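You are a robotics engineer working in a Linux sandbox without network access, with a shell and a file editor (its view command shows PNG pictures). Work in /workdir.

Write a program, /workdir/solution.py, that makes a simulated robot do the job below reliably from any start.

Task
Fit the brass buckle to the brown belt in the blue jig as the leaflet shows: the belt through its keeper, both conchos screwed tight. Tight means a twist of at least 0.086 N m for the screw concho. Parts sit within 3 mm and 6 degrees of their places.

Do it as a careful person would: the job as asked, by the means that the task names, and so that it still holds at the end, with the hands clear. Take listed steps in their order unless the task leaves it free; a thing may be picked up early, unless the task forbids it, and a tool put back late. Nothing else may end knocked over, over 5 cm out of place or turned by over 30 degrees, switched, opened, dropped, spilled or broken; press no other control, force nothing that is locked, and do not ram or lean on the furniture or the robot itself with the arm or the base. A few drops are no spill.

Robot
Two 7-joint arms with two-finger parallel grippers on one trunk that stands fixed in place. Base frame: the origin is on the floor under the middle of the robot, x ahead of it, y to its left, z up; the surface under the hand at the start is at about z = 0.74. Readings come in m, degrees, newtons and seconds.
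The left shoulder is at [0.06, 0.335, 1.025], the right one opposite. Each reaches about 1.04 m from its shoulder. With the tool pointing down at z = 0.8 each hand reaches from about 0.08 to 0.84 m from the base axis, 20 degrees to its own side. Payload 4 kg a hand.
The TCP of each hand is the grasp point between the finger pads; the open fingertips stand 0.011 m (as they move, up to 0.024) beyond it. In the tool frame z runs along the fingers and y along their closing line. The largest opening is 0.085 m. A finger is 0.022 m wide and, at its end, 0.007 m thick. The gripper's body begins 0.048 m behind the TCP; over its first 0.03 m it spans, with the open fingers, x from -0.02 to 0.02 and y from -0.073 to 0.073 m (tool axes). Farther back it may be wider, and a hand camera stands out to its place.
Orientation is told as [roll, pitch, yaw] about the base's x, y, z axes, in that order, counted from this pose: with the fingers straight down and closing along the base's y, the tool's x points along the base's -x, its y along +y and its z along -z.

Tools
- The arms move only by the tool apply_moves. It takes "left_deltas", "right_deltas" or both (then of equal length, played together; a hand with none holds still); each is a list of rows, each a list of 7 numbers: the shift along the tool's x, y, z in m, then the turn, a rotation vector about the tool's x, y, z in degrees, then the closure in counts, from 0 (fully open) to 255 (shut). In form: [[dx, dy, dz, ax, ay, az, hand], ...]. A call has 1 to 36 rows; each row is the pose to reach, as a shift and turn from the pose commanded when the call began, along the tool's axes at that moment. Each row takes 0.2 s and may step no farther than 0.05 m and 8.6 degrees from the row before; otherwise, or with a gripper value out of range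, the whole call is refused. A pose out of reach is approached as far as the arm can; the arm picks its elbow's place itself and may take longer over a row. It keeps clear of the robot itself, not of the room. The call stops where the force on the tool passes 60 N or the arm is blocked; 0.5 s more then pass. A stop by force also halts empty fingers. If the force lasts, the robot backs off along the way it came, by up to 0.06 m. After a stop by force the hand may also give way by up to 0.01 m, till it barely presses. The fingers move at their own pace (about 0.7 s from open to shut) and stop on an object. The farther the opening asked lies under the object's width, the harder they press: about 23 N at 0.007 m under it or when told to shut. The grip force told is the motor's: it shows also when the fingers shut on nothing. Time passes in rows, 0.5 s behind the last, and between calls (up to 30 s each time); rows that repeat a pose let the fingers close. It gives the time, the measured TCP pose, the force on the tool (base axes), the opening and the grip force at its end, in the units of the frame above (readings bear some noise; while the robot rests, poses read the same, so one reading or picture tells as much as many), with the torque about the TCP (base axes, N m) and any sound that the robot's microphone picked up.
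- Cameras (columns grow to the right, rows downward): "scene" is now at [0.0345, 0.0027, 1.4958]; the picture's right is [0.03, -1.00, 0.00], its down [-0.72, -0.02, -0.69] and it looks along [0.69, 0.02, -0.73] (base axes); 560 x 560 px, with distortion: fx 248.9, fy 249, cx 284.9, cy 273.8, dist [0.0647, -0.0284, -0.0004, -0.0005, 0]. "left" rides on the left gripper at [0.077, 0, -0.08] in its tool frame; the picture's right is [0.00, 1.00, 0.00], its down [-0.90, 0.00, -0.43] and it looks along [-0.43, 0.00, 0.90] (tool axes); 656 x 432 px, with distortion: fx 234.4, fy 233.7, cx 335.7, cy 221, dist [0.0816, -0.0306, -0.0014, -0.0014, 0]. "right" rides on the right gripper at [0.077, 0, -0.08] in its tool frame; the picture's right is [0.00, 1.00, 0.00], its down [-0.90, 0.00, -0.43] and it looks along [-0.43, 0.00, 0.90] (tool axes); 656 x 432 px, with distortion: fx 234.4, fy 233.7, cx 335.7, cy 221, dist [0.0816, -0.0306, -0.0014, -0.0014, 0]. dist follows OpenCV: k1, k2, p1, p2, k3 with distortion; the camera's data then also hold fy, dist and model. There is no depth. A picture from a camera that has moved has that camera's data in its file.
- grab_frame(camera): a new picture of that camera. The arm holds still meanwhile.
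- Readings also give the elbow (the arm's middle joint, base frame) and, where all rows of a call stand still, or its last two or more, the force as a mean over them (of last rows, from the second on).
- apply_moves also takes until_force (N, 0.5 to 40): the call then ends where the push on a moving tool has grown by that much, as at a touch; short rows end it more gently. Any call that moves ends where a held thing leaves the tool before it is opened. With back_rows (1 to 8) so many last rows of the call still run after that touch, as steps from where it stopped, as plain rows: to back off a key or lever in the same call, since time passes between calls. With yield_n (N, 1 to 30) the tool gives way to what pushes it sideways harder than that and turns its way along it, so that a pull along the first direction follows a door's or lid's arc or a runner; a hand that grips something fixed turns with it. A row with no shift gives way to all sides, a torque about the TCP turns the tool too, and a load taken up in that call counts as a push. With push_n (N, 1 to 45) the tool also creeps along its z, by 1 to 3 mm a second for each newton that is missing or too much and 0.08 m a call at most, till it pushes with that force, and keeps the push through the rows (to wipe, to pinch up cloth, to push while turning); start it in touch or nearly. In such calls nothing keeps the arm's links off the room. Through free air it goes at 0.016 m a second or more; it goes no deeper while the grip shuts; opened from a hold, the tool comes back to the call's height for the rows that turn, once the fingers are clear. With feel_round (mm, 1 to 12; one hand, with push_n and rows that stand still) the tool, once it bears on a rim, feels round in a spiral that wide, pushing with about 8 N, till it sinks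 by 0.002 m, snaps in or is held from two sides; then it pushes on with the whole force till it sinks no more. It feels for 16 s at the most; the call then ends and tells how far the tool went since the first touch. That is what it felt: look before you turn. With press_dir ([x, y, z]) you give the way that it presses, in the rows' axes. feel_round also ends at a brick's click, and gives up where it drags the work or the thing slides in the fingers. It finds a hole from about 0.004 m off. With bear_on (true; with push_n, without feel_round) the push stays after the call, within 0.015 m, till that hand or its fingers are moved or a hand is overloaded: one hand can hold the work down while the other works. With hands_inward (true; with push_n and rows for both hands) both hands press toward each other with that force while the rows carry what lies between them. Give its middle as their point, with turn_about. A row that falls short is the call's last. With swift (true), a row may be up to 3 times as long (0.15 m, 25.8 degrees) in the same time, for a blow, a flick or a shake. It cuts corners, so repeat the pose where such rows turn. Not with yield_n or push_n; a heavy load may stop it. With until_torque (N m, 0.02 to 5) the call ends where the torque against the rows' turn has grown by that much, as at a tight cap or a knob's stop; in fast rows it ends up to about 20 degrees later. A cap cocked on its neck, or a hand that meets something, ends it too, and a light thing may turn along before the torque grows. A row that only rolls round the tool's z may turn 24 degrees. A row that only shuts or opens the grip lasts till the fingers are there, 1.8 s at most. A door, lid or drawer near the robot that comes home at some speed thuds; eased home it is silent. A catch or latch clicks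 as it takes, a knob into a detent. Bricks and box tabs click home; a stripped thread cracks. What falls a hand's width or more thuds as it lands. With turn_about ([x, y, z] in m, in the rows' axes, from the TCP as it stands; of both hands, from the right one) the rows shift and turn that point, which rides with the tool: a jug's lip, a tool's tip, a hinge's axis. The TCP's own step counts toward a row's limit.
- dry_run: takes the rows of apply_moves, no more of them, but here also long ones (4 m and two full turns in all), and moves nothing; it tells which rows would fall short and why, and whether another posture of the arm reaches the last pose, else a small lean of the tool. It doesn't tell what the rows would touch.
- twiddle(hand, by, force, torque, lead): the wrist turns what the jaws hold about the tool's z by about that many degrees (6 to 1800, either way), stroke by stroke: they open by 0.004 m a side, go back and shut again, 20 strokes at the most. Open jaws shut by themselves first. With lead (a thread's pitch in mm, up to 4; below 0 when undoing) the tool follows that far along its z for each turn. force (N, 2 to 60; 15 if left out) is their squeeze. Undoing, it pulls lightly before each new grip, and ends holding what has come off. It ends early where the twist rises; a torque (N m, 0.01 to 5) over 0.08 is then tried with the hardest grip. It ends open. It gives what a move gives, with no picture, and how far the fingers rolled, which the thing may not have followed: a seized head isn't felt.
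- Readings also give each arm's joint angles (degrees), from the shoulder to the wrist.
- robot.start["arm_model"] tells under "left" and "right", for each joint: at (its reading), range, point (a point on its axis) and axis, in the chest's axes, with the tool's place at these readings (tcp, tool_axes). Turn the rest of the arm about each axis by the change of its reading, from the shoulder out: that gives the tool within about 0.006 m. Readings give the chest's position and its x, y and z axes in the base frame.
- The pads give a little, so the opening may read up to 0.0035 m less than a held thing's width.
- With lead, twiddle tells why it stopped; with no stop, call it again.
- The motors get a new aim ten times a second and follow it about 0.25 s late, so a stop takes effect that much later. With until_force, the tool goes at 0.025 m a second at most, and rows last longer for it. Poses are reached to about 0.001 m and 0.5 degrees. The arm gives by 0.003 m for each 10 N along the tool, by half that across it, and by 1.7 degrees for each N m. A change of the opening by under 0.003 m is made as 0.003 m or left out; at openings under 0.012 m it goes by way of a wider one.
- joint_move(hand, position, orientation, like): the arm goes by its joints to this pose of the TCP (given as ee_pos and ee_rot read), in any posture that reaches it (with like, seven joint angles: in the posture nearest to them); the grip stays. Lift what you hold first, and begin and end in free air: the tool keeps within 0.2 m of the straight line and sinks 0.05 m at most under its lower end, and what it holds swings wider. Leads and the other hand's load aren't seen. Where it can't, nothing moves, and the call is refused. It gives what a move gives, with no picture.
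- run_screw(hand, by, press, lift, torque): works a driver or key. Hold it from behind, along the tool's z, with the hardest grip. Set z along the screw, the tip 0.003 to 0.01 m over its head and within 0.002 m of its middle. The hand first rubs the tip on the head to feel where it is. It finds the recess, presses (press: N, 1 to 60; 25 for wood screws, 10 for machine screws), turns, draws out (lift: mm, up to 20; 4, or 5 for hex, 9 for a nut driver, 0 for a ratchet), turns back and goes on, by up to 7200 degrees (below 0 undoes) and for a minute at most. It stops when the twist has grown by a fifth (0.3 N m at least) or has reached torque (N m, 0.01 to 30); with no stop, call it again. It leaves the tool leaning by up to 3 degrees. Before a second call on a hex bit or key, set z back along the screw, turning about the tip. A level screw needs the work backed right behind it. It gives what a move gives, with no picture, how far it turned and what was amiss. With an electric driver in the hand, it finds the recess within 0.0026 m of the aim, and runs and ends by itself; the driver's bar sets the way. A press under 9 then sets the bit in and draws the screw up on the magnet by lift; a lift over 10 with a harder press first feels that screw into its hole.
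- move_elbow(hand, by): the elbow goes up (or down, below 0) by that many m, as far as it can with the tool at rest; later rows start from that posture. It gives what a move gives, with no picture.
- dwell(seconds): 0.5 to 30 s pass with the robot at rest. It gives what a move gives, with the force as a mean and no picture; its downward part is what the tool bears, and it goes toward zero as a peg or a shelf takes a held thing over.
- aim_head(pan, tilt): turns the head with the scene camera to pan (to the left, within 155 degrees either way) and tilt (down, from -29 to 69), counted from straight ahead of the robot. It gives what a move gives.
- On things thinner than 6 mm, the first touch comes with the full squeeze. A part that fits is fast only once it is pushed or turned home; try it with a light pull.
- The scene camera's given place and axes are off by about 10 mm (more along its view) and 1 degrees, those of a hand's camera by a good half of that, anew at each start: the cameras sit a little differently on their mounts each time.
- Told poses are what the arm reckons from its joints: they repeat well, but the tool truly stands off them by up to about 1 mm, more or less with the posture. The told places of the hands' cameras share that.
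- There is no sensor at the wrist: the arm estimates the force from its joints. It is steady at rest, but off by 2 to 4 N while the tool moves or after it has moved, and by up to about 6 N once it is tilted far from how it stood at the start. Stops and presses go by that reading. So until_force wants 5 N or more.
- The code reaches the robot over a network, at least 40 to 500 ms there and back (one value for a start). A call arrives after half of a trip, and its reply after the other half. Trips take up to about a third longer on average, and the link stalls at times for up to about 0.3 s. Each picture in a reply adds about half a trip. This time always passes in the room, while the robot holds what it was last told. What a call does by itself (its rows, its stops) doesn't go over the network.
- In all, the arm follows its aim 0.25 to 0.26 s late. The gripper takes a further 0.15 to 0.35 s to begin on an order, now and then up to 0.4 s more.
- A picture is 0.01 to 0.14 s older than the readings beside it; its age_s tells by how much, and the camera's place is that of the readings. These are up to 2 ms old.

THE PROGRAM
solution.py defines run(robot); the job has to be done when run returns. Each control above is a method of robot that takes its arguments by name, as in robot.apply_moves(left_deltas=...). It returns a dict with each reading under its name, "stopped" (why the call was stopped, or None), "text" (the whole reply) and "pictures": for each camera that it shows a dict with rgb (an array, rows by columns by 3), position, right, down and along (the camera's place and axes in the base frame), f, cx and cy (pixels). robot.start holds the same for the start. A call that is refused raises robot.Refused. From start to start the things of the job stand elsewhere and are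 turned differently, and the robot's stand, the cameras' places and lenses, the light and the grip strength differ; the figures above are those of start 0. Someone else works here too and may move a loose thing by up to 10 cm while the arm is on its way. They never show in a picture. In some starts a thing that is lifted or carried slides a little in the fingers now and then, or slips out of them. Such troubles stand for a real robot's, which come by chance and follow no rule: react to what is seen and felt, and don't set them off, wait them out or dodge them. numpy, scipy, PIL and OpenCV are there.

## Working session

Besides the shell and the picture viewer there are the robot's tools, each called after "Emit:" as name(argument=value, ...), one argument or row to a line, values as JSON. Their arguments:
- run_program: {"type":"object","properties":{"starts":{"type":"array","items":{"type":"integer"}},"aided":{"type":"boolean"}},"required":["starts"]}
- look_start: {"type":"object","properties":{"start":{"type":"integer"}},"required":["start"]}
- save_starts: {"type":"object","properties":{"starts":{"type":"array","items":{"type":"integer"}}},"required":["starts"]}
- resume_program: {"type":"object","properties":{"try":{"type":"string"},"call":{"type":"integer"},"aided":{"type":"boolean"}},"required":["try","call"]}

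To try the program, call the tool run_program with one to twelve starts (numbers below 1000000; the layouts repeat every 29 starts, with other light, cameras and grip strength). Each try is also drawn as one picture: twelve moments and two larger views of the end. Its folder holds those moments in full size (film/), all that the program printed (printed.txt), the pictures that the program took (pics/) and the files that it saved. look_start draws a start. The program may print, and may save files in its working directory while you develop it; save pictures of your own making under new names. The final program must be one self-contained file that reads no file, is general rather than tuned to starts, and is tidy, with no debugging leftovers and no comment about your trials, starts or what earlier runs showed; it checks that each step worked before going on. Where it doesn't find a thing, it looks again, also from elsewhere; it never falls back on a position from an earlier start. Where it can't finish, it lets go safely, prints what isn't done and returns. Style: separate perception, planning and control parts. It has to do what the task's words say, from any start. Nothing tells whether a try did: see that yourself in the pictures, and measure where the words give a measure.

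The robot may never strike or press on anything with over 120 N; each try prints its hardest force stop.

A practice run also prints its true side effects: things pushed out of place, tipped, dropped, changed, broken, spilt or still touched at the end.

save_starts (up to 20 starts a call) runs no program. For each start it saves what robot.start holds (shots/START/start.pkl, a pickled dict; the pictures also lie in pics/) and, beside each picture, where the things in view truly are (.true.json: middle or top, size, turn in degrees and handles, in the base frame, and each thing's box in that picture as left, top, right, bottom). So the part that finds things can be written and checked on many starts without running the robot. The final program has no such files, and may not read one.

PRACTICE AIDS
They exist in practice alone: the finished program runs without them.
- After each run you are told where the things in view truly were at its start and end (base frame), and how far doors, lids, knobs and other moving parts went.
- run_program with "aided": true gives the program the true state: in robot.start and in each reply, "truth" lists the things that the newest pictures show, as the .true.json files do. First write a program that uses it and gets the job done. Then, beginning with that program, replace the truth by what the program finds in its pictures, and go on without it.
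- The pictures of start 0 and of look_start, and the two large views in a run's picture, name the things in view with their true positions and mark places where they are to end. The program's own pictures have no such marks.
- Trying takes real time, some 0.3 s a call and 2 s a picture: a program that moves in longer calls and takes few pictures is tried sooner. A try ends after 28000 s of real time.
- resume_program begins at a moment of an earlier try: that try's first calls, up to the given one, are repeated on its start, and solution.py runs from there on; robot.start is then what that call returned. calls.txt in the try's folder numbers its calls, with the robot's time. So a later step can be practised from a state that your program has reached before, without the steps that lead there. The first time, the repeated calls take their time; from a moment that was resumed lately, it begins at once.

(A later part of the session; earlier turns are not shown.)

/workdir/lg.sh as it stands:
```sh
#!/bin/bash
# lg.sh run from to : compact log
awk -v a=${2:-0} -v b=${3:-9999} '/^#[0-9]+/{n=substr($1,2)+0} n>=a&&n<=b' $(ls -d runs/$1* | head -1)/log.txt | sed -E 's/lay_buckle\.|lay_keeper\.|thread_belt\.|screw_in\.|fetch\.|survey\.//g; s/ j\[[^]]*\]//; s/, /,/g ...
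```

```bash
cd /workdir && cat src/d_find.py src/e_recognise.py
```

```text
# ============================================================== perception: finding things

score_of = itemgetter(0)


def paint(body, camera, pixels, size):
    """A picture of a body from its corners' pixels: 1 for its own colour, 2 where it mirrors the table."""
    canvas, shape, origin = np.zeros(size, np.uint8), body.shape, apply(inverse(body.pose), camera)
    ends = np.cumsum([len(prism.corners) for prism in shape.prisms])
    outlines = np.split(np.round(pixels * 16).astype(np.int32), ends[:-1])
    for index in np.argsort(-np.linalg.norm([prism.middle - origin for prism in shape.prisms], axis=1)):
        prism, outline = shape.prisms[index], outlines[index]
        cv2.fillConvexPoly(canvas, cv2.convexHull(outline), 1 + (prism.stuff == WOOD), shift=4)
        if prism.stuff == WOOD:
            ray, count = unit(prism.middle - origin), len(outline) // 2
            normals = prism.normals[:count]
            mirrored = (ray - 2 * (normals @ ray)[:, None] * normals) @ body.pose[2, :3]
            for face in np.flatnonzero((normals @ ray < 0) & (mirrored > 0)):
                ahead = (face + 1) % count
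                cv2.fillConvexPoly(canvas, outline[[face, ahead, ahead + count, face + count]], 1, shift=4)
    return canvas


def stencil(view, body, zoom):
    """A body's outline as a kernel that scores 1 where just that outline is filled, and its corner's pixel."""
    pixels, inside = view.project(body.corners, margin=-150)
    if not inside.all():
        return None, None
    camera = view.pose[:3, 3]
    rim = int(np.ceil(zoom * max(2.5, 4 * MM * view.focal[0] / np.linalg.norm(body.middle - camera))))
    corner = pixels.min(0) - (rim + 1) / zoom
    pixels = (pixels - corner) * zoom
    canvas = paint(body, camera, pixels, np.ceil(pixels.max(0)).astype(int)[::-1] + rim + 2)
    filled, empty = canvas == 1, canvas == 0
    ring = empty & (cv2.distanceTransform(np.uint8(empty), cv2.DIST_L2, 3) <= rim)
    return (filled / max(filled.sum(), 1) - ring / ring.sum()).astype(np.float32), corner


def slide(view, evidence, body, leeway):
    """Moves a body level, by up to a leeway, to where its outline covers the evidence best: score and pose."""
    middle = body.middle
    scale = view.focal[0] / np.linalg.norm(middle - view.pose[:3, 3])
    zoom = 55 / (body.shape.radius * scale)
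    kernel, corner = stencil(view, body, zoom)
    if kernel is None:
        return -1.0, body.pose
    spare = int(np.ceil(leeway * scale * zoom))
    window = np.c_[np.eye(2) / zoom, corner - spare / zoom]
    patch = cv2.warpAffine(evidence, window, tuple(np.add(kernel.shape[::-1], 2 * spare).tolist()),
                           flags=cv2.INTER_LINEAR | cv2.WARP_INVERSE_MAP, borderValue=0.5)
    _, score, _, spot = cv2.minMaxLoc(cv2.matchTemplate(patch, kernel, cv2.TM_CCORR))
    pixel = view.project(middle, margin=-150)[0] + (np.array(spot) - spare) / zoom
    return score, pose(view.at_height(pixel, middle[2]) - middle) @ body.pose


def blobs(view, evidence, shape, height, area):
    """The patches of evidence that may be a shape lying at a height: their places, lengths and misfits in size."""
    count, _, stats, centres = cv2.connectedComponentsWithStats((evidence > 0.6).astype(np.uint8))
    for index in range(1, count):
        spot = view.at_height(centres[index], height)
        pixel = np.linalg.norm(spot - view.pose[:3, 3]) / view.focal[0]
        extent, filled = stats[index, 2:4].max() * pixel, stats[index, 4] * pixel ** 2
        if area(spot) and 0.45 * shape.radius < extent < 0.6 and stats[index, 4] >= 5:
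            excess = np.log([shape.radius ** 2 / filled, (extent / (2.4 * shape.radius)) ** 2])
            yield spot, extent, np.maximum(excess, 0).sum()


def search(view, evidence, shape, period, area):
    """Where a shape may lie flat on the table, best first, as (score, pose).

    period is the turn after which it looks the same, and area is a test on places."""
    found = []
    for spot, extent, _ in blobs(view, evidence, shape, TABLE + shape.middle[2], area):
        start = Body(shape, pose(spot - shape.middle))
        leeway = min(max(0.5 * shape.radius, 0.5 * extent), 0.1)
        best = max((slide(view, evidence, start.turned(turn("z", angle)), leeway) for angle in range(0, period, 12)),
                   key=score_of)
        for step in (4.0, 1.3) if best[0] > 0.25 else ():
            best = max((slide(view, evidence, Body(shape, best[1]).turned(turn("z", side * step)), 0.15 * shape.radius)
                        for side in range(-2, 3)), key=score_of)
        found.append(best)
    return sorted(found, key=score_of, reverse=True)


def place(views, evidences, body, leeway):
    """Slides a body onto the evidence in several views and puts it where the lines of sight meet: score and pose."""
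    scores, poses = zip(*(slide(view, evidence, body, leeway) for view, evidence in zip(views, evidences)))
    scores, origins = np.maximum(scores, 0.01), np.array([view.pose[:3, 3] for view in views])
    rays = unit(np.array([apply(where, body.shape.middle) for where in poses]) - origins)
    across, weights = np.eye(3) - rays[:, :, None] * rays[:, None], scores ** 2
    for _ in range(3):
        pull = across * weights[:, None, None] + 1e-6 * np.eye(3)
        point = np.linalg.solve(pull.sum(0), np.einsum("nij,nj->i", pull, origins))
        misses = np.linalg.norm(np.einsum("nij,nj->ni", across, point - origins), axis=1)
        agreement = 1 / (1 + (misses / (3 * MM + 0.05 * body.shape.radius)) ** 2)
        weights = (scores * agreement) ** 2
    return np.mean(scores * agreement), pose(point - body.middle) @ body.pose


class Likeness:
    """Scores a pose of a shape near a spot by how well it explains the colours in several views."""

    def __init__(self, views, evidences, shape, spot, known):
        self.shape, self.windows = shape, []
        for view, evidence in zip(views, evidences):
            distance = np.linalg.norm(spot - view.pose[:3, 3])
            zoom = 36 * distance / view.focal[0] / shape.radius
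            corner = view.project(spot, margin=-150)[0] - 100 / zoom
            pixels = corner + grid(np.arange(200), np.arange(200)) / zoom
            depth, _, behind, _ = (array.reshape(200, 200, -1)[..., 0]
                                   for array in view.cast([*view.screens, *known], pixels.reshape(-1, 2)))
            in_sight = (pixels >= 0).all(2) & (pixels < view.rgb.shape[1::-1]).all(2)
            in_sight &= depth > distance - shape.radius - 10 * MM
            colours, sure = view.sample(pixels, view.tints)[..., :2], view.sample(pixels, evidence) > 0.9
            core = sure & (np.linalg.norm(grid(np.arange(200), np.arange(200)) - 100, axis=2) < 36)
            if core.sum() < 30:
                continue
            colour, own = np.median(colours[core], axis=0), np.full((200, 200), 0.5)
            for stuff in set(behind.ravel()) - {shape.stuff, UNKNOWN}:
                ground = (behind == stuff) & ~sure
                span = np.median(colours[ground], axis=0) - colour if ground.any() else np.zeros(2)
                if span @ span > 0.08 ** 2:
                    own[behind == stuff] = np.clip(1 - (colours[behind == stuff] - colour) @ span / (span @ span), 0, 1)
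            own = np.clip(4 * own - 2, -1, 1)
            gains = [np.zeros_like(own), own, np.where(behind == WOOD, 0.35 * own + 0.25, own)]
            self.windows.append((view, corner, zoom, np.array(gains) * in_sight))

    def __call__(self, where):
        total, corners = 0.0, apply(where, self.shape.corners)
        for view, corner, zoom, gains in self.windows:
            pixels, inside = view.project(corners, margin=-150)
            if inside.all():
                canvas = paint(Body(self.shape, where), view.pose[:3, 3], (pixels - corner) * zoom, gains.shape[1:])
                total += gains[1][canvas == 1].sum() + gains[2][canvas == 2].sum()
        return total / 1000 / max(len(self.windows), 2) - max(TABLE - 2 * MM - corners[:, 2].min(), 0) / (40 * MM)

    def climb(self, poses):
        """The best poses that small random changes of these lead to, best first, as (score, pose)."""
        middle, scales = self.shape.middle, np.repeat([0.08 * self.shape.radius, 0.2], 3)
        trials, chance = [(self(where), where) for where in poses], np.random.default_rng(0)
        for keep, steps, size in ((30, 30, 1.0), (14, 60, 0.6), (6, 100, 0.3), (4, 100, 0.12)):
            trials = sorted(trials, key=score_of, reverse=True)[:keep]
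            for index, _ in product(range(len(trials)), range(steps)):
                twist = size * scales * chance.normal(size=6) * (chance.random(6) < 0.5)
                where = trials[index][1] @ pose(middle) @ from_twist(twist) @ pose(-middle)
                trials[index] = max(trials[index], (self(where), where), key=score_of)
        return sorted(trials, key=score_of, reverse=True)


@dataclass
class Fit:
    """A pose drawn onto a picture's edges; match is the share of the expected edges that were found on it."""
    pose: np.ndarray
    covariance: np.ndarray
    match: float


def fit(views, body, others, spread, frame=None, slack=3 * MM):
    """Draws a body onto its edges in some pictures.

    spread tells how far it may be off, as shifts (mm) and turns (degrees) in a frame, by default the base's
    axes at the body's middle; slack is how far from the outline the edges are first looked for."""
    frame = pose(body.middle) if frame is None else frame
    # The last unknown is by how many pixels blur and glare make the outline swell.
    prior = np.r_[np.array(spread[:3]) * MM, np.radians(spread[3:]), 0.3] ** -2.0
    widest = max(slack * views[0].focal[0] / np.linalg.norm(body.middle - views[0].pose[:3, 3]), 2.0)
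    state, local = np.zeros(7), inverse(frame) @ body.pose
    for reach in np.r_[widest, np.geomspace(widest, 1.5, 3 + int(widest / 2)), 1.5]:
        moved = frame @ from_twist(state[:6])
        weight, pull, matched, expected = np.diag(prior), prior * state, 0, 0
        for view in views:
            edges = find_edges(view, Body(body.shape, moved @ local), [*view.screens, *others], reach, reach <= 3)
            to_camera = inverse(view.pose) @ moved
            points = apply(local, body.shape.points[edges.index])
            seen = apply(to_camera, points)
            errors = edges.errors(seen) + state[6] * edges.outward
            slopes = edges.planes / np.linalg.norm(seen, axis=1, keepdims=True) @ to_camera[:3, :3]
            slopes = np.c_[slopes, np.cross(points, slopes), edges.outward]
            # Neighbouring edge points err alike, so a picture counts as a few dozen readings at most.
            trust = edges.weights / (1 + (errors / (0.3 * reach)) ** 2) / 0.3 ** 2 / max(1.0, len(errors) / 40)
            weight, pull = weight + slopes.T @ (slopes * trust[:, None]), pull + slopes.T @ (trust * errors)
            matched, expected = matched + (np.abs(errors) < 0.9).sum(), expected + edges.expected
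        state = state - np.linalg.solve(weight, pull)
    return Fit(frame @ from_twist(state[:6]) @ local, np.linalg.inv(weight)[:6, :6], matched / max(expected, 15))


def filling(views, body, others):
    """The share of a body's visible outline that has its material's colour; 0 if hardly any is in sight."""
    shares = []
    for view in views:
        pixels, inside = view.project(body.points)
        if inside.sum() >= 10:
            pixels = grid(*np.linspace(pixels[inside].min(0), pixels[inside].max(0), 70).T)
            _, _, stuff, owner = view.cast([body, *view.screens, *others], pixels.reshape(-1, 2))
            own = (owner == 0) & (stuff == body.shape.stuff)
            shares.extend(view.sample(pixels, view.share(body.shape.stuff)).ravel()[own])
    return float(np.mean(shares)) if len(shares) > 30 else 0.0


def solve_mount(sightings, jig, doubt):
    """How a camera really sits on its mount and where the jig stands, from the jig as seen in several views.

    sightings are (view, fit in the jig's frame); doubt is how far the given jig may be off sideways.
    Also gives the middling error of the sightings, in their own standard deviations."""
    wobble = np.diag(np.r_[[0.45 * MM] * 3, np.radians([0.1] * 3)] ** 2)
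    items = [(view.told, inverse(view.pose) @ seen.pose,
              np.linalg.inv(np.linalg.cholesky(seen.covariance + wobble))) for view, seen in sightings]
    spread = np.r_[[8 * MM] * 3, np.radians([1.0] * 3), doubt, doubt, 0.7 * MM, doubt / 0.2]
    level = shift(*jig[:2, 3], TABLE) @ turn("z", heading(jig))

    def poses(values):
        values = values * spread
        return from_twist(values[:6]), level @ from_twist(np.r_[values[6:9], 0, 0, values[9]])

    def errors(values):
        mount, place = poses(values)
        return np.concatenate([values] + [whiten @ to_twist(inverse(place) @ told @ mount @ seen)
                                          for told, seen, whiten in items])

    result = least_squares(errors, np.zeros(10), loss="soft_l1", f_scale=1.5)
    return (*poses(result.x), np.median(np.abs(result.fun[10:])))


# ============================================================== perception: telling what is where

FLAT = (4, 4, 0.7, 0.2, 0.2, 6)             # spreads for fit: a thing that lies level at a known height,
LOOSE = (4, 4, 3, 4, 4, 6)                  # one that may rest on something,
NESTED = (2, 2, 0.4, 0.2, 0.2, 2)           # one that lies in its nest,
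NUDGED = (2, 2, 0.2, 0.1, 0.1, 0.1)         # a round one that stands upright,
PINCHED = (1, 0.3, 0.5, 0.3, 0.8, 0.5)      # one between the pads (tool axes),
SLID = (4, 0.3, 3, 0.3, 5, 0.7)             # the same once it has slid there,
STEADY = (1.5, 1.5, 1.2, 0.25, 0.25, 0.3)   # a fixture that has been measured before,
UNMEASURED = (8, 8, 12, 1.2, 1.2, 3)        # and the jig through a camera whose mount is not known yet

match_of = attrgetter("match")


def on_table(spot):
    return 0.35 < spot[0] < 0.95 and abs(spot[1]) < 0.75


def near(middle, radius):
    """A test for the places on the table that lie within a radius."""
    return lambda spot: on_table(spot) and np.linalg.norm(spot[:2] - middle[:2]) < radius


def confirmed(views, body, others, spread, frame=None, slack=3 * MM, least=0.55):
    """The fit of a body that is expected at its pose, or None if edges and colour do not bear it out."""
    found = fit(views, body, others, spread, frame, slack)
    if found.match < 0.75:
        found = max(found, fit(views, Body(body.shape, found.pose), others, spread, frame, slack), key=match_of)
    return found if found.match >= least and filling(views, Body(body.shape, found.pose), others) > 0.4 else None


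def best_fit(fits):
    return max(filter(None, fits), key=match_of, default=None)


def end_for_end(body):
    return body, body.turned(turn("z", 180))


def find_jig(view):
    """The fit of the jig wherever it stands in a hand camera's picture, or None."""
    return best_fit(confirmed([view], body, [], UNMEASURED, body.pose, 8 * MM)
                    for score, guess in search(view, view.evidence(BLUE), JIG, 180, on_table)[:1] if score > 0.45
                    for body in end_for_end(Body(JIG, guess)))


def find_flat(view, shape, period, area, known, least=0.7):
    """The fit of a thing that lies flat on the table in a hand camera's picture, or None."""
    found = search(view, view.evidence(shape.stuff, known), shape, period, area)
    return best_fit(confirmed([view], body, known, FLAT, least=least)
                    for score, guess in found[:3] if score > 0.4
                    for body in end_for_end(Body(shape, guess))[:period // 180])


def tumbles(views, shape, spot, attitudes, known):
    """A scorer for a shape near a spot, and the poses at which it fits the views best in each of some attitudes."""
    evidences = [view.evidence(shape.stuff, known) for view in views]
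    start, leeway = Body(shape, pose(spot - shape.middle)), 12 * MM + 0.5 * shape.radius
    poses = [place(views, evidences, start.turned(attitude), leeway)[1] for attitude in attitudes]
    return Likeness(views, evidences, shape, spot, known), poses


def find_tumbled(views, expected, spot, attitudes, known):
    """The pose of a thing that lies near a spot, as expected or any other way, or None."""
    likeness, poses = tumbles(views, expected.shape, spot, attitudes, known)
    bodies = [expected] + [Body(expected.shape, where) for _, where in likeness.climb(poses)]
    found = best_fit(confirmed(views, body, known, LOOSE, least=0.45) for body in bodies)
    return found.pose if found else None


def upside_down(concho):
    return concho @ shift(z=7.5 * MM) @ turn("x", 180)


def shows_wrong_face(views, concho):
    """Whether the face that the views show, chased or plain, is not the one that this pose turns upward."""
    face = concho if tilt(concho) < 90 else upside_down(concho)
    ring = apply(face, np.vstack([np.c_[circle(radius), np.full(24, 7.5)] for radius in (5.5, 7, 8.5)]) * MM)
    mottles = [np.ptp(np.percentile(view.sample(view.project(ring)[0][None], view.tints)[..., 2], (15, 85)))
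               for view in views if unit(view.pose[:3, 3] - face[:3, 3]) @ face[:3, 2] > 0.6]
    return bool(mottles) and face[2, 2] > 0.5 and (np.median(mottles) < 0.2) == (tilt(concho) < 90)


def find_concho(views, spot, attitudes, known):
    """The pose of a concho that lies near a spot, spun so that its y axis is level, or None."""
    likeness, poses = tumbles(views, CONCHO, spot, attitudes, known)
    trials = likeness.climb(poses)
    if shows_wrong_face(views, trials[0][1]):
        trials = likeness.climb([upside_down(where) for _, where in trials])
    score, seen = trials[0]
    lean = turn("z", np.degrees(np.arctan2(seen[1, 2], seen[0, 2]))) @ turn("y", tilt(seen))
    return pose(seen[:3, 3]) @ lean if score > 1.5 else None


def find_again(view, body, others):
    """The pose of a thing that should still lie as it was found, or None."""
    found = confirmed([view], body, others, NUDGED if body.shape is CONCHO else FLAT, least=0.5)
    if body.shape is CONCHO and not (found and tilt(body.pose) < 1):
        score, where = slide(view, view.evidence(STEEL, others), body, 12 * MM)
        return where if score > 0.25 else None
    return found.pose if found else None


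def find_held(view, shape, tool, in_hand, others):
    """The pose of a thing between the fingers, also if it has slid or swung there, or None.

    A small thing's swing does not show in its outline, so only its slide is looked for."""
    pads, expected = tool @ shift(z=15 * MM), tool @ in_hand
    found = fit([view], Body(shape, expected), others, PINCHED, pads)
    if found.match < 0.7:
        if shape.radius > 30 * MM:
            moves, spread, slack = [turn("y", swing) for swing in (0, 7, -7, 15, -15)], SLID, 6 * MM
        else:
            moves, spread, slack = [shift(x * MM) for x in (2.5, -2.5, 5, -5, 8, -8)], PINCHED, 2 * MM
        fits = [fit([view], Body(shape, pads @ move @ inverse(pads) @ expected), others, spread, pads, slack)
                for move in moves]
        near_pads = [trial for trial in fits if offset(pads, trial.pose @ inverse(expected) @ pads)[0] < 12 * MM]
        best = max(near_pads, key=match_of, default=found)
        found = best if best.match > found.match + 0.15 else found
    return found.pose if found.match > (0.2 if shape is CONCHO else 0.4) else None


class Clutter:
    """Where a picture shows neither bare table nor a known body."""
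    CORNER, STEP = np.array([0.25, -0.8]), 4 * MM

    def __init__(self, view, known):
        spots = self.CORNER + self.STEP * grid(np.arange(200), np.arange(400))
        pixels, inside = view.project(np.dstack([spots, np.full(spots.shape[:2], TABLE)]))
        taken = ndimage.binary_opening(~inside | (view.sample(pixels, view.share(WOOD)) < 0.5), np.ones((2, 2)))
        explained = view.sample(pixels, view.covered(known).astype(np.float32)) > 0.5
        taken &= ~ndimage.binary_dilation(explained, iterations=5)
        self.distances = ndimage.distance_transform_edt(~taken) * self.STEP

    def room(self, points):
        """The least distance, seen from above, between these points and any clutter."""
        cells = (points[:, :2] - self.CORNER) / self.STEP
        return ndimage.map_coordinates(self.distances, cells.T[::-1], order=0, mode="nearest").min(initial=1.0)

    def covers(self, spot):
        return self.room(spot[None]) < self.STEP
```

```bash
cd /workdir && cat src/c_view.py; cat dv.py; cat t12.py | head -60
```

```text
# ============================================================== perception: pictures and edges

TABLE = 0.74
WOOD_TINT = np.array([0.08, 0.22, 5.05])


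class View:
    """One picture, its lens, the camera's pose and the robot's own parts that stand in the way."""

    def __init__(self, picture):
        self.rgb = picture["rgb"].astype(np.float32)
        self.focal = np.array([picture["f"], picture.get("fy", picture["f"])])
        self.centre = np.array([picture["cx"], picture["cy"]])
        self.lens = np.array(picture.get("dist", np.zeros(5)), float)
        left, _, right = np.linalg.svd(np.c_[picture["right"], picture["down"], picture["along"]])
        self.told = pose(picture["position"], left @ right)
        self.pose = self.told
        self.screens = []
        radii = np.linspace(0.0, 1.65, 166)
        growth = 1 + 3 * self.lens[0] * radii ** 2 + 5 * self.lens[1] * radii ** 4 + 7 * self.lens[4] * radii ** 6
        self.widest = radii[np.cumprod(growth > 0.55) > 0].max()

    def _bend(self, flat):
        k1, k2, p1, p2, k3 = self.lens
        x, y = flat[..., 0], flat[..., 1]
        square = x * x + y * y
        gain = 1 + square * (k1 + square * (k2 + square * k3))
        return np.stack([x * gain + 2 * p1 * x * y + p2 * (square + 2 * x * x),
                         y * gain + p1 * (square + 2 * y * y) + 2 * p2 * x * y], -1)

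    def project(self, points, margin=2):
        """Pixels of points in the base frame, and which of them lie in the picture."""
        local = apply(inverse(self.pose), points)
        flat = local[..., :2] / np.maximum(local[..., 2:], 1e-3)
        inside = np.linalg.norm(flat, axis=-1) < self.widest
        pixels = self._bend(np.where(inside[..., None], flat, 0.0)) * self.focal + self.centre
        size = np.array(self.rgb.shape[1::-1]) - 1
        return pixels, inside & (pixels >= margin).all(-1) & (pixels <= size - margin).all(-1)

    def local_rays(self, pixels):
        bent = (np.asarray(pixels, float) - self.centre) / self.focal
        flat = bent.copy()
        for _ in range(10):
            flat = np.clip(flat + bent - self._bend(flat), -2.0, 2.0)
        return unit(np.concatenate([flat, np.ones_like(flat[..., :1])], -1))

    def rays(self, pixels):
        return self.local_rays(pixels) @ self.pose[:3, :3].T

    def cast(self, bodies, pixels):
        return cast(bodies, self.pose[:3, 3], self.rays(pixels))

    def at_height(self, pixels, height):
        rays, origin = self.rays(pixels), self.pose[:3, 3]
        return origin + rays * (height - origin[2]) / np.minimum(rays[..., 2:], -1e-3)

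    def sample(self, pixels, image=None):
        """Values at a two-dimensional array of pixels."""
        pixels = pixels.astype(np.float32)
        return cv2.remap(self.rgb if image is None else image, pixels[..., 0], pixels[..., 1],
                         cv2.INTER_LINEAR, borderMode=cv2.BORDER_REPLICATE)

    def covered(self, bodies, material=None):
        """The pixels that these bodies take up, or those of their parts of one material, with a little to spare."""
        rows, columns = self.rgb.shape[:2]
        pixels = grid(np.arange(1, columns, 3), np.arange(1, rows, 3))
        _, _, stuff, owner = self.cast(bodies, pixels.reshape(-1, 2))
        hit = (owner >= 0 if material is None else stuff == material).reshape(pixels.shape[:2])
        mask = cv2.resize(hit.astype(np.uint8), (columns, rows), interpolation=cv2.INTER_NEAREST)
        return cv2.dilate(mask, np.ones((5, 5), np.uint8)) > 0

    @cached_property
    def tints(self):
        """How much redder, yellower and brighter each pixel is than the table's wood (as logarithms)."""
        logs = np.log(cv2.GaussianBlur(self.rgb, (0, 0), 0.7) + 8)
        tints = np.dstack([logs[..., 0] - logs[..., 1], logs[..., 1] - logs[..., 2], logs[..., 1]])
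        spots = grid(np.arange(0.42, 0.85, 0.008), np.arange(-0.45, 0.55, 0.008)).reshape(-1, 2)
        pixels, inside = self.project(np.c_[spots, np.full(len(spots), TABLE)])
        seen = tints[tuple(pixels[inside].astype(int).T[::-1])]
        woody = seen[(np.abs(seen - WOOD_TINT) < (0.13, 0.16, 0.6)).all(1)]
        return (tints - (np.median(woody, axis=0) if len(woody) > 50 else WOOD_TINT)).astype(np.float32)

    def share(self, stuff):
        """How much each pixel looks like a material, from 0 to 1."""
        red, yellow, bright = np.moveaxis(self.tints, 2, 0)
        tests = {BRASS: lambda: [(yellow - 1.2 * red, 0.08, 0.24), (yellow, -0.04, 0.08)],
                 LEATHER: lambda: [(red - 0.6 * yellow, 0.06, 0.15), (red, 0.0, 0.07)],
                 BLUE: lambda: [(-yellow, 0.25, 0.35), (-red, 0.08, 0.17)],
                 STEEL: lambda: [(-yellow, 0.04, 0.12), (bright, -0.6, -0.35), (-np.abs(red + 0.06), -0.14, -0.08)],
                 WOOD: lambda: [(-np.abs(yellow), -0.17, -0.1), (-np.abs(red), -0.11, -0.06)]}[stuff]()
        return np.min([np.clip((value - low) / (high - low), 0, 1) for value, low, high in tests], axis=0)

    def evidence(self, stuff, known=(), hidden=()):
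        """The share of a material, left undecided on known bodies of it, on hidden ones and on the robot."""
        undecided = self.covered(known, stuff) | self.covered([*self.screens, *hidden])
        return np.where(undecided, 0.5, self.share(stuff)).astype(np.float32)


@dataclass
class Edges:
    """Edge points of a shape, each with the plane through the camera in which it was seen.

    outward is 1 or -1 for the side of that plane that lies off the shape, and 0 for an inner edge."""
    index: np.ndarray
    planes: np.ndarray
    outward: np.ndarray
    weights: np.ndarray
    expected: int

    def errors(self, local_points):
        """How far, in pixels, these points in the camera's frame lie off their planes."""
        return (self.planes * unit(local_points)).sum(1)


COLOURS = np.array([(150, 138, 105), (45, 66, 100), (140, 108, 36), (80, 50, 42),
                    (170, 172, 175), (32, 33, 34), (128, 128, 128)], float)


def clear_edges(view, body, others, margin=2.2):
    """The edge points of a body that are in plain sight and have no second edge within a margin of pixels.

    Gives their indices, pixels, directions across the edge, outward sides and the materials on both sides."""
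    shape, origin = body.shape, view.pose[:3, 3]
    points = body.points
    facing = np.einsum("nfk,nk->nf", shape.faces, (origin - points) @ body.pose[:3, :3]) > 0
    sharp = (shape.faces[:, 0] * shape.faces[:, 1]).sum(1) < 0.8
    pixels, inside = view.project(points, margin=6)
    index = np.flatnonzero(inside & facing.any(1) & (sharp | ~facing.all(1)))
    bodies = [body, *others]
    distance = np.linalg.norm(points[index] - origin, axis=1)
    index = index[cast(bodies, origin, unit(points[index] - origin))[0] > distance - 0.3 * MM]
    pixels = pixels[index]
    along = view.project(points[index] + 0.1 * MM * shape.tangents[index] @ body.pose[:3, :3].T)[0] - pixels
    across = unit(along)[:, ::-1] * (1, -1)
    probes = pixels + np.array([-margin, -0.3, 0.3, margin])[:, None, None] * across
    depth, normals, stuff, owner = view.cast(bodies, probes.reshape(-1, 2))
    own = ((owner == 0) & (stuff != WOOD)).astype(int).reshape(4, -1)
    depth, normals, stuff = np.minimum(depth, 9).reshape(4, -1), normals.reshape(4, -1, 3), stuff.reshape(4, -1)

    def alike(a, b, step):
        smooth = (np.linalg.norm(normals[a] - normals[b], axis=1) < 0.55) & (np.abs(depth[a] - depth[b]) < step)
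        return (stuff[a] == stuff[b]) & (smooth | (stuff[a] == WOOD) | (own[a] + own[b] == 2) & (not shape.creases))

    good = alike(0, 1, 5 * MM) & alike(2, 3, 5 * MM) & ~alike(1, 2, 2.5 * MM) & (stuff != UNKNOWN).all(0)
    good &= own[1] + own[2] > 0
    return index[good], pixels[good], across[good], (own[1] - own[2])[good], stuff[1:3, good].T


def find_edges(view, body, others, reach, creases=True, margin=2.2):
    """Looks for each of a body's edge points within a reach of pixels."""
    edges = clear_edges(view, body, others, margin)
    if not creases:
        edges = [array[edges[-1][:, 0] != edges[-1][:, 1]] for array in edges]
    index, pixels, across, outward, stuff = edges
    if not len(index):
        return Edges(index, np.zeros((0, 3)), outward, np.zeros(0), 0)
    mixed = stuff[:, 0] != stuff[:, 1]
    step = 0.25
    offsets = np.arange(-reach - 3, reach + 3 + step, step)
    along = across[:, ::-1] * (1, -1)
    line = pixels[:, None] + offsets[None, :, None] * across[:, None]
    profile = np.mean([view.sample(line + side * along[:, None]) for side in (-1, 0, 1)], axis=0)
    slope = ndimage.gaussian_filter1d(profile, 0.6 / step, axis=1, order=1, mode="nearest") / step
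    size = np.linalg.norm(slope, axis=2)

    # Between two materials the change of colour has to go the expected way.
    logs = np.log(profile + 12)
    change = ndimage.gaussian_filter1d(logs, 1.0 / step, axis=1, order=1, mode="nearest") / step
    wanted = np.log(COLOURS[stuff[:, 1]] + 12) - np.log(COLOURS[stuff[:, 0]] + 12)
    shade = np.where((stuff == DARK).any(1), 0.0, 0.85)[:, None]
    wanted = unit(wanted - shade * wanted.mean(1, keepdims=True))
    change = change - shade[:, None] * change.mean(2, keepdims=True)
    score = np.where(mixed[:, None], np.einsum("nsk,nk->ns", change, wanted) / 0.02, size / 3.0)

    peak = (size[:, 1:-1] >= size[:, :-2]) & (size[:, 1:-1] > size[:, 2:]) & (np.abs(offsets[1:-1]) <= reach)
    ranking = np.where(peak, score[:, 1:-1] * np.exp(-0.5 * (offsets[1:-1] / reach) ** 2), 0.0)
    best, rows = ranking.argmax(1) + 1, np.arange(len(index))
    before, top, after = (size[rows, best + side] for side in (-1, 0, 1))
    offset = offsets[best] + step * 0.5 * (before - after) / np.minimum(before - 2 * top + after, -1e-6)
    found = (ranking.max(1) > 0) & (score[rows, best] > 1.0)
    spot = pixels + np.where(found, offset, 0.0)[:, None] * across
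    planes = unit(np.cross(view.local_rays(spot - 0.5 * along), view.local_rays(spot + 0.5 * along)))
    planes /= (planes * view.local_rays(spot + across)).sum(1, keepdims=True)
    weights = np.clip(top / 12.0, 0.2, 1.0) * np.where(mixed, 1.0, 0.6)
    return Edges(index[found], planes[found], outward[found], weights[found], len(index))
"dv.py scale half run:label:n,n,n ... crops round the true thing"
from refine import *
ims=[]; sc=float(sys.argv[1]); half=int(sys.argv[2])
for a in sys.argv[3:]:
    r,name,ns=a.split(':')
    for n in ns.split(','):
        v=load(glob.glob(f'runs/{r}*/v{int(n):03d}.pkl')[0])
        ts=[t for t in v.d['truth'] if t['name']==TN[name]]
        look=apply(v.tool,(0.045,0,0.135))
        t=min(ts,key=lambda t:np.linalg.norm(np.array(t['centre'])-look)+(0.05 if t.get('tilt',0)==0 and name=='concho' else 0))
        p=v.project(np.array(t['centre']))[0]
        im=cv2.getRectSubPix(v.rgb,(2*half,2*half),tuple(map(float,p)))
        ims.append(np.clip(cv2.resize(im,None,fx=sc,fy=sc,interpolation=cv2.INTER_CUBIC)*1.25,0,255).astype(np.uint8)[:,:,::-1])
mont(ims,6,'v/m.png')
"t12.py name runs: the recognisers on recorded drops"
from drops import *
from multiprocessing import Pool
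SH['concho']=CONCHO
def att(yaws,first,second,order): return [turn('z',y)@turn(order[0],a)@turn(order[1],b) for y in yaws for a in first for b in second]
ATT=dict(concho=att(range(0,360,30),(0,),(0,37,65,90,120,150,180),'xy'),keeper=att(range(0,180,20),(0,25,-25,55,-55),range(0,180,30),'xy'),
         buckle=att(range(0,360,15),(0,20,-20),(0,30,-30),'yx'),belt=att(range(0,360,12),(0,20,-20),(0,40,-40,90,-90),'yx'))
def one(a):
    d,name,fs,t=a; V=[load(f) for f in fs]; sh=SH[name]; t0=time.time()
    known=[Body(SH.get(k,CONCHO),P) for k,P in V[0].d['world'].items()]
    c=np.array(t[0]); B=sorted(blobs(V[0],V[0].evidence(sh.stuff,known),sh,TABLE+0.018,near(c,0.17)),key=lambda b:np.linalg.norm((b[0]-c)[:2])+0.05*b[2])
    txt=f"{d[4:]} true t{t[2]} y{t[1]}"
    if name!='concho':
        F=find_flat(V[0],sh,180 if name=='keeper' else 360,near(c,0.17),known); txt+=f" flat {F and round(F.match,2)}"
    for b in B[:int(sys.argv[2])]:
        txt+=f" | b{np.linalg.norm((b[0]-c)[:2])*1e3:.0f}/{b[2]:.1f}"
        if name=='concho':
            P=find_concho(V,b[0],ATT[name],known); L=tumbles(V,sh,b[0],[],known)[0]
            if P is not None: txt+=f" s{L(P):.1f}"
        else:
            P=find_tumbled(V,Body(sh,shift(0.5,0.6,0.74)),b[0],ATT[name],known)
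            if P is not None: txt+=f" m{fit(V,Body(sh,P),known,NESTED).match:.2f}"
        if P is not None: txt+=f" t{tilt(P):.0f} h{heading(P):.0f} z{Body(sh,P).corners[:,2].min()*1e3:.0f} d{np.linalg.norm(Body(sh,P).middle-c)*1e3:.1f}"
    return txt+f' {time.time()-t0:.0f}s'
if __name__=='__main__':
    A=[a for a in drops(sys.argv[3:] or ('021','022')) if a[1]==sys.argv[1]]
    with Pool(2) as p: print('\n'.join(p.map(one,A)))
```

```bash
cd /workdir && cat ov.py; grep -hE "(held|FAIL) belt.* d\[" runs/03[0-3]_*/log.txt | cut -c1-150 | awk '{print}' | sort -t m -k2 | head -40; W=200 ./lg.sh 033_start40 122 158
```

```text
"ov.py run:n:name[,name] ... overlays of the believed poses"
from refine import *
ims=[]
for a in sys.argv[2:]:
    r,n,names=a.split(':'); v=load(glob.glob(f'runs/{r}*/v{int(n):03d}.pkl')[0]); d=v.d; B=[]
    if names=='':
        ims.append(np.clip(v.rgb*1.3,0,255).astype(np.uint8)[:,:,::-1]); continue
    for k in names.split(','):
        if k.startswith('+'): B.append(Body(SH.get(k[1:],CONCHO),d['tool']@d['load']))
        else: B.append(Body(SH.get(k,CONCHO),d['world'][{'c0':'first concho','c1':'second concho'}.get(k,k)]))
    sc=int(sys.argv[1]); ims.append(overlay(v,B,scale=sc,pad=22))
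mont(ims,min(len(ims),4 if max(i.shape[1] for i in ims)<500 else 2),'v/m.png')
     FAIL belt m0.06 [703.9, -205.0, 789.7] h-89.9 t3.8 d[-0.0, 0.0, 0.0] | true [0.704, -0.204] z0.766 h-90.0 t0
     FAIL belt m0.10 [703.9, -204.5, 807.2] h-90.0 t3.8 d[0.0, 0.0, 0.0] | true [0.704, -0.204] z0.784 h-90.0 t0
     FAIL belt m0.32 [704.2, -204.0, 807.8] h-89.7 t4.0 d[-0.0, 0.0, -0.0] | true [0.704, -0.202] z0.791 h-90.0 t2
     FAIL belt m0.34 [703.7, -204.3, 789.2] h-89.7 t4.0 d[0.0, 0.0, 0.0] | true [0.704, -0.202] z0.772 h-90.0 t2
     held belt m0.47 [606.0, -58.1, 754.5] h-71.3 t2.3 d[-1.2, 0.3, -2.4] | true [0.606, -0.057] z0.741 h-71.0 t1
     held belt m0.47 [619.7, -145.9, 755.3] h-86.7 t2.3 d[-1.1, 0.3, -2.5] | true [0.62, -0.146] z0.74 h-87.0 t0
     held belt m0.59 [545.6, -123.7, 757.0] h-122.8 t0.3 d[-0.6, 0.3, -0.1] | true [0.546, -0.123] z0.757 h-123.0 t0
     held belt m0.61 [539.6, 41.7, 756.6] h-60.4 t0.3 d[-0.3, 0.8, 0.1] | true [0.54, 0.042] z0.757 h-60.0 t0
     held belt m0.63 [549.5, 74.3, 757.0] h-77.6 t0.1 d[-0.2, 0.8, -0.1] | true [0.549, 0.074] z0.758 h-78.0 t0
     held belt m0.64 [601.5, 69.1, 757.3] h-119.7 t0.3 d[-0.5, 0.5, 0.0] | true [0.602, 0.07] z0.758 h-120.0 t0
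     held belt m0.65 SLID [705.8, -155.4, 780.3] h-89.5 t7.2 d[-3.1, 5.5, -3.1] | true [0.705, -0.152] z0.768 h-90.0 t7
     held belt m0.65 [564.3, -249.2, 756.9] h-111.2 t0.3 d[-0.6, 1.1, 0.1] | true [0.565, -0.248] z0.758 h-111.0 t0
     held belt m0.66 [540.3, 41.7, 756.8] h-59.9 t0.3 d[-0.4, 1.0, 0.1] | true [0.54, 0.042] z0.758 h-60.0 t0
     held belt m0.69 [563.5, -13.7, 756.2] h-81.7 t0.4 d[-1.1, 0.7, 0.0] | true [0.563, -0.014] z0.757 h-81.0 t0
     held belt m0.71 [503.2, -9.2, 757.0] h-96.3 t0.2 d[-0.3, 0.6, 0.0] | true [0.503, -0.01] z0.758 h-96.0 t0
     held belt m0.72 [637.7, 76.9, 756.6] h-73.0 t0.6 d[-0.9, 0.7, -0.1] | true [0.637, 0.077] z0.757 h-73.0 t0
     held belt m0.72 [691.7, -78.9, 757.2] h-81.9 t0.6 d[-0.2, 0.8, -0.0] | true [0.692, -0.079] z0.758 h-82.0 t0
     held belt m0.75 [607.0, -135.3, 756.4] h-88.3 t0.1 d[-1.1, 0.7, -0.0] | true [0.606, -0.135] z0.757 h-88.0 t0
     held belt m0.75 [624.2, -39.3, 758.5] h-83.0 t0.4 d[-0.7, -0.3, 0.2] | true [0.625, -0.04] z0.758 h-83.0 t0
     held belt m0.75 [704.5, -107.6, 784.6] h-90.3 t6.2 d[-1.6, 2.2, -2.4] | true [0.705, -0.104] z0.765 h-90.0 t8
     held belt m0.76 [538.3, 54.0, 757.1] h-91.2 t0.4 d[-0.0, 0.4, 0.0] | true [0.538, 0.055] z0.758 h-91.0 t0
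     held belt m0.78 [486.5, 53.2, 757.1] h-106.6 t0.2 d[-0.4, 0.6, -0.0] | true [0.487, 0.053] z0.758 h-107.0 t0
     held belt m0.78 [512.2, -34.8, 756.8] h-110.5 t0.2 d[-0.1, 1.2, -0.1] | true [0.512, -0.033] z0.758 h-110.0 t0
     held belt m0.78 [529.0, -14.2, 758.3] h-73.3 t0.3 d[-0.4, -0.1, 0.0] | true [0.529, -0.013] z0.758 h-73.0 t0
     held belt m0.78 [548.1, 73.4, 757.1] h-78.4 t0.5 d[-0.4, 0.2, 0.2] | true [0.548, 0.074] z0.757 h-78.0 t0
     held belt m0.78 [564.9, -13.7, 757.2] h-81.2 t0.2 d[-0.2, 0.2, -0.1] | true [0.565, -0.014] z0.758 h-81.0 t0
     held belt m0.79 [538.6, 59.1, 757.8] h-90.0 t0.6 d[0.0, -0.1, -0.1] | true [0.539, 0.06] z0.758 h-90.0 t0
     held belt m0.80 [636.6, 77.4, 757.3] h-72.8 t0.4 d[-1.0, 0.0, 0.3] | true [0.637, 0.077] z0.757 h-73.0 t0
     held belt m0.80 [704.8, -104.8, 789.1] h-89.9 t3.8 d[-0.3, 0.6, 0.3] | true [0.704, -0.102] z0.782 h-90.0 t4
     held belt m0.81 [526.1, 17.7, 758.0] h-66.9 t0.3 d[-0.8, -0.1, -0.1] | true [0.526, 0.019] z0.758 h-67.0 t0
     held belt m0.81 [704.5, -254.8, 773.0] h-90.5 t4.0 d[-0.1, 0.2, -0.0] | true [0.705, -0.251] z0.766 h-90.0 t4
     held belt m0.81 [756.0, -104.3, 772.3] h-90.0 t4.2 d[-0.3, 0.1, -0.1] | true [0.756, -0.102] z0.765 h-90.0 t4
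     held belt m0.82 [505.0, -10.7, 757.3] h-96.4 t0.2 d[-0.6, 0.7, 0.1] | true [0.505, -0.011] z0.758 h-96.0 t0
     held belt m0.82 [704.8, -103.6, 772.6] h-89.8 t4.3 d[-0.2, 0.1, -0.1] | true [0.705, -0.102] z0.765 h-90.0 t4
     held belt m0.82 [755.1, -103.2, 773.7] h-90.0 t4.1 d[-0.4, -0.4, 0.2] | true [0.755, -0.101] z0.766 h-90.0 t4
     held belt m0.83 [581.6, -188.4, 757.0] h-71.2 t0.3 d[-1.1, 0.0, -0.0] | true [0.581, -0.188] z0.758 h-71.0 t0
     held belt m0.83 [704.0, -104.9, 789.4] h-89.7 t3.4 d[-0.4, 0.5, 0.4] | true [0.704, -0.103] z0.782 h-90.0 t4
     held belt m0.83 [704.4, -154.4, 772.8] h-89.9 t4.3 d[-0.1, 0.1, -0.1] | true [0.705, -0.151] z0.766 h-90.0 t4
     held belt m0.83 [705.4, -156.0, 773.2] h-90.1 t3.8 d[-0.2, 0.4, -0.1] | true [0.705, -0.152] z0.768 h-90.0 t4
     held belt m0.84 [561.7, -129.5, 757.3] h-123.8 t0.2 d[-0.8, 0.3, 0.0] | true [0.561, -0.13] z0.758 h-124.0 t0
#122 297s r recover.free_hand.lay_down.touch_down.feel [577.8,-23.8,810.1] [0.3,42.0,-59.6] F[0.9,1.7,0.7] o31.9/29 stopped in row 6 (right hand): force
     short 25.4
#124 300s r recover.free_hand.lay_down.rise.move [577.8,-24.2,835.1] [0.3,42.0,-59.6] F[1.1,2.8,-1.7] o41.5/0
#125 302s r recover.free_hand.rise.move [577.3,-24.2,864.8] [0.3,42.0,-59.6] F[1.0,0.7,-1.2] o41.5/0
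=== STEP after call 125: hunt belt
#127 308s r hunt.sight.view_of.travel [471.3,-13.5,867.6] [-0.3,19.9,-142.4] F[0.2,1.2,0.7] o60.8/0
     search belt 0.84 [539.9,41.5,740.0] h-60.0 t0.0; 0.57 [547.4,27.1,740.0] h124.0 t0.0;
     fit  belt m0.89 c0.91 [540.2,41.5,739.5] h-60.0 t0.2 moved 0.5/0.2 | true [0.54,0.042] z0.74 h-60.0 t0
     FAIL belt m0.30 c0.68 [542.4,38.6,739.8] h120.2 t0.0 moved 4.3/0.2 | true [0.54,0.042] z0.74 h-60.0 t0
     FAIL belt m0.34 c0.72 [549.3,25.8,740.0] h120.1 t0.0 moved 2.3/3.9 | true [0.54,0.042] z0.74 h-60.0 t0
     fit  belt m0.89 c0.91 [540.2,41.5,739.5] h-60.0 t0.2 moved 16.7/4.0 | true [0.54,0.042] z0.74 h-60.0 t0
=== STEP after call 128: review
#129 312s r review.view_of.travel [624.4,-76.0,876.0] [-0.2,19.8,-155.9] F[-1.3,0.7,0.2] o60.8/0
     fit  jig m0.99 c0.86 [704.8,-49.6,739.8] h-90.2 t0.0 moved 0.4/0.0
     fit  buckle m0.90 c0.91 [705.2,1.5,759.8] h-90.2 t0.0 moved 0.4/0.2 | true [0.705,0.002] z0.76 h-90.0 t0
     fit  keeper m0.78 c0.91 [704.8,-88.1,760.7] h90.1 t0.0 moved 0.3/0.7 | true [0.705,-0.088] z0.761 h90.0 t0
=== STEP after call 130: move_on belt
     plan belt FINAL[r f120 p33 r0 w32/50 c0.6 d0 [540.1,41.4,740.0] h-60.0 t0.0][r f90 p33 r0 w32/50 c0.6 d0 [704.7,-79.1,763.8] h-90.2 t0.0] 0s
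#132 320s r move_on.pick.travel [576.9,-21.5,843.9] [-0.1,32.9,-60.1] F[0.9,0.9,2.1] o50.8/0
     fit  belt m0.99 c0.94 [539.7,41.8,739.0] h-59.9 t0.2 moved 1.2/0.2 | true [0.54,0.042] z0.74 h-60.0 t0
     again [539.7,41.8,739.0] h-59.9 t0.2 | true [0.54,0.042] z0.74 h-60.0 t0
#134 321s r move_on.pick.move [575.8,-21.6,844.2] [0.0,32.9,-60.1] F[1.4,1.3,1.2] o50.8/0
#135 326s r move_on.pick.feel [577.1,-21.2,782.8] [0.1,33.2,-59.6] F[0.4,-0.3,1.4] o50.8/0
     short 0.0
#137 330s r move_on.carry.move [577.3,-21.7,800.7] [0.1,33.1,-59.6] F[1.8,0.6,-1.4] o31.9/30
     held belt m0.66 [540.3,41.7,756.8] h-59.9 t0.3 d[-0.4,1.0,0.1] | true [0.54,0.042] z0.758 h-60.0 t0
#139 334s r move_on.carry.travel [648.1,-163.6,866.0] [0.0,30.8,-76.7] F[0.2,0.1,1.2] o0.0/24 heard: thud stopped in row 12 (right hand): the held thing left the tool; the commanded pose is now the me
!!! TROUBLE at 139: stopped in row 12 (right hand): the held thing left the tool; the commanded pose is now the measured one
stopped in row 12 (right hand): the held thing left the tool; the commanded pose is now the measured one
=== STEP after call 139: recover
#140 336s r recover.free_hand [648.0,-163.3,865.9] [0.0,30.7,-76.6] F[0.4,0.2,1.1] o0.0/24
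#142 339s r recover.free_hand.rise.move [647.9,-163.5,896.6] [0.1,30.7,-76.6] F[1.2,0.2,-1.2] o9.9/0
=== STEP after call 142: hunt belt
#144 345s r hunt.sight.view_of.travel [550.3,-125.9,866.4] [-0.1,19.9,-157.6] F[-0.5,1.9,2.0] o60.5/0
     search belt 0.86 [607.3,-57.0,740.0] h-72.0 t0.0;
     fit  belt m0.86 c0.93 [606.6,-57.2,739.9] h-71.7 t0.2 moved 0.8/0.3 | true [0.606,-0.057] z0.74 h-72.0 t0
     FAIL belt m0.57 c0.66 [605.3,-53.3,740.1] h108.7 t0.0 moved 3.7/0.7 | true [0.606,-0.057] z0.74 h-72.0 t0
     leads [(0.08,[606.0,-52.0])]
#146 348s r hunt.sight.views_round.view_of.travel [512.8,-99.4,942.3] [-0.3,20.0,-153.3] F[-0.6,0.7,1.1] o60.5/0
#148 351s r hunt.sight.views_round.view_of.travel [568.1,-228.3,939.4] [-0.1,20.0,-153.1] F[-2.0,1.1,1.1] o60.5/0
#150 354s r hunt.sight.views_round.view_of.travel [449.9,-132.0,916.8] [-0.1,20.0,-153.1] F[-0.6,0.6,-0.5] o60.5/0
#152 356s r hunt.sight.views_round.view_of.travel [440.6,21.3,939.1] [-0.1,20.0,-153.1] F[-0.5,-0.4,1.7] o60.5/0
     FAIL belt m0.10 c0.13 [627.8,-93.2,824.3] h-75.3 t0.8 moved 6.5/2.4 | true [0.606,-0.057] z0.74 h-72.0 t0
     fit  belt m0.93 c0.91 [606.6,-56.8,739.4] h-71.8 t0.4 moved 1.1/3.8 | true [0.606,-0.057] z0.74 h-72.0 t0
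     fit  belt m0.93 c0.91 [606.6,-56.8,739.4] h-71.8 t0.4 moved 0.9/3.2 | true [0.606,-0.057] z0.74 h-72.0 t0
     fit  belt m0.93 c0.91 [606.6,-56.8,739.4] h-71.8 t0.4 moved 1.6/1.6 | true [0.606,-0.057] z0.74 h-72.0 t0
     fit  belt m0.93 c0.91 [606.6,-56.8,739.4] h-71.8 t0.4 moved 1.2/3.9 | true [0.606,-0.057] z0.74 h-72.0 t0
=== STEP after call 153: review
#154 374s r review.view_of.travel [624.7,-75.9,877.4] [0.4,20.1,-155.2] F[-2.3,0.5,1.1] o60.5/0
     fit  jig m0.99 c0.86 [704.9,-49.4,739.8] h-90.2 t0.0 moved 0.2/0.0
     fit  buckle m0.88 c0.91 [705.3,1.7,759.7] h-90.2 t0.0 moved 0.1/0.0 | true [0.705,0.002] z0.76 h-90.0 t0
     fit  keeper m0.84 c0.90 [704.4,-87.4,760.8] h86.4 t0.0 moved 0.7/3.7 | true [0.705,-0.088] z0.761 h90.0 t0
=== STEP after call 155: move_on belt
     plan belt FINAL[r f108 p40 r0 w32/50 c0.6 d0 [606.8,-56.9,740.0] h-71.8 t0.0][r f90 p40 r-0 w32/50 c0.6 d0 [704.8,-78.9,763.8] h-90.2 t0.0] 0s
#157 382s r move_on.pick.travel [629.8,-127.0,843.2] [-0.1,40.1,-71.9] F[1.0,0.9,1.4] o50.5/0
     fit  belt m0.86 c0.94 [606.1,-56.0,738.8] h-71.7 t0.2 moved 1.8/0.2 | true [0.606,-0.057] z0.74 h-72.0 t0
     again [606.1,-56.0,738.8] h-71.7 t0.2 | true [0.606,-0.057] z0.74 h-72.0 t0
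```

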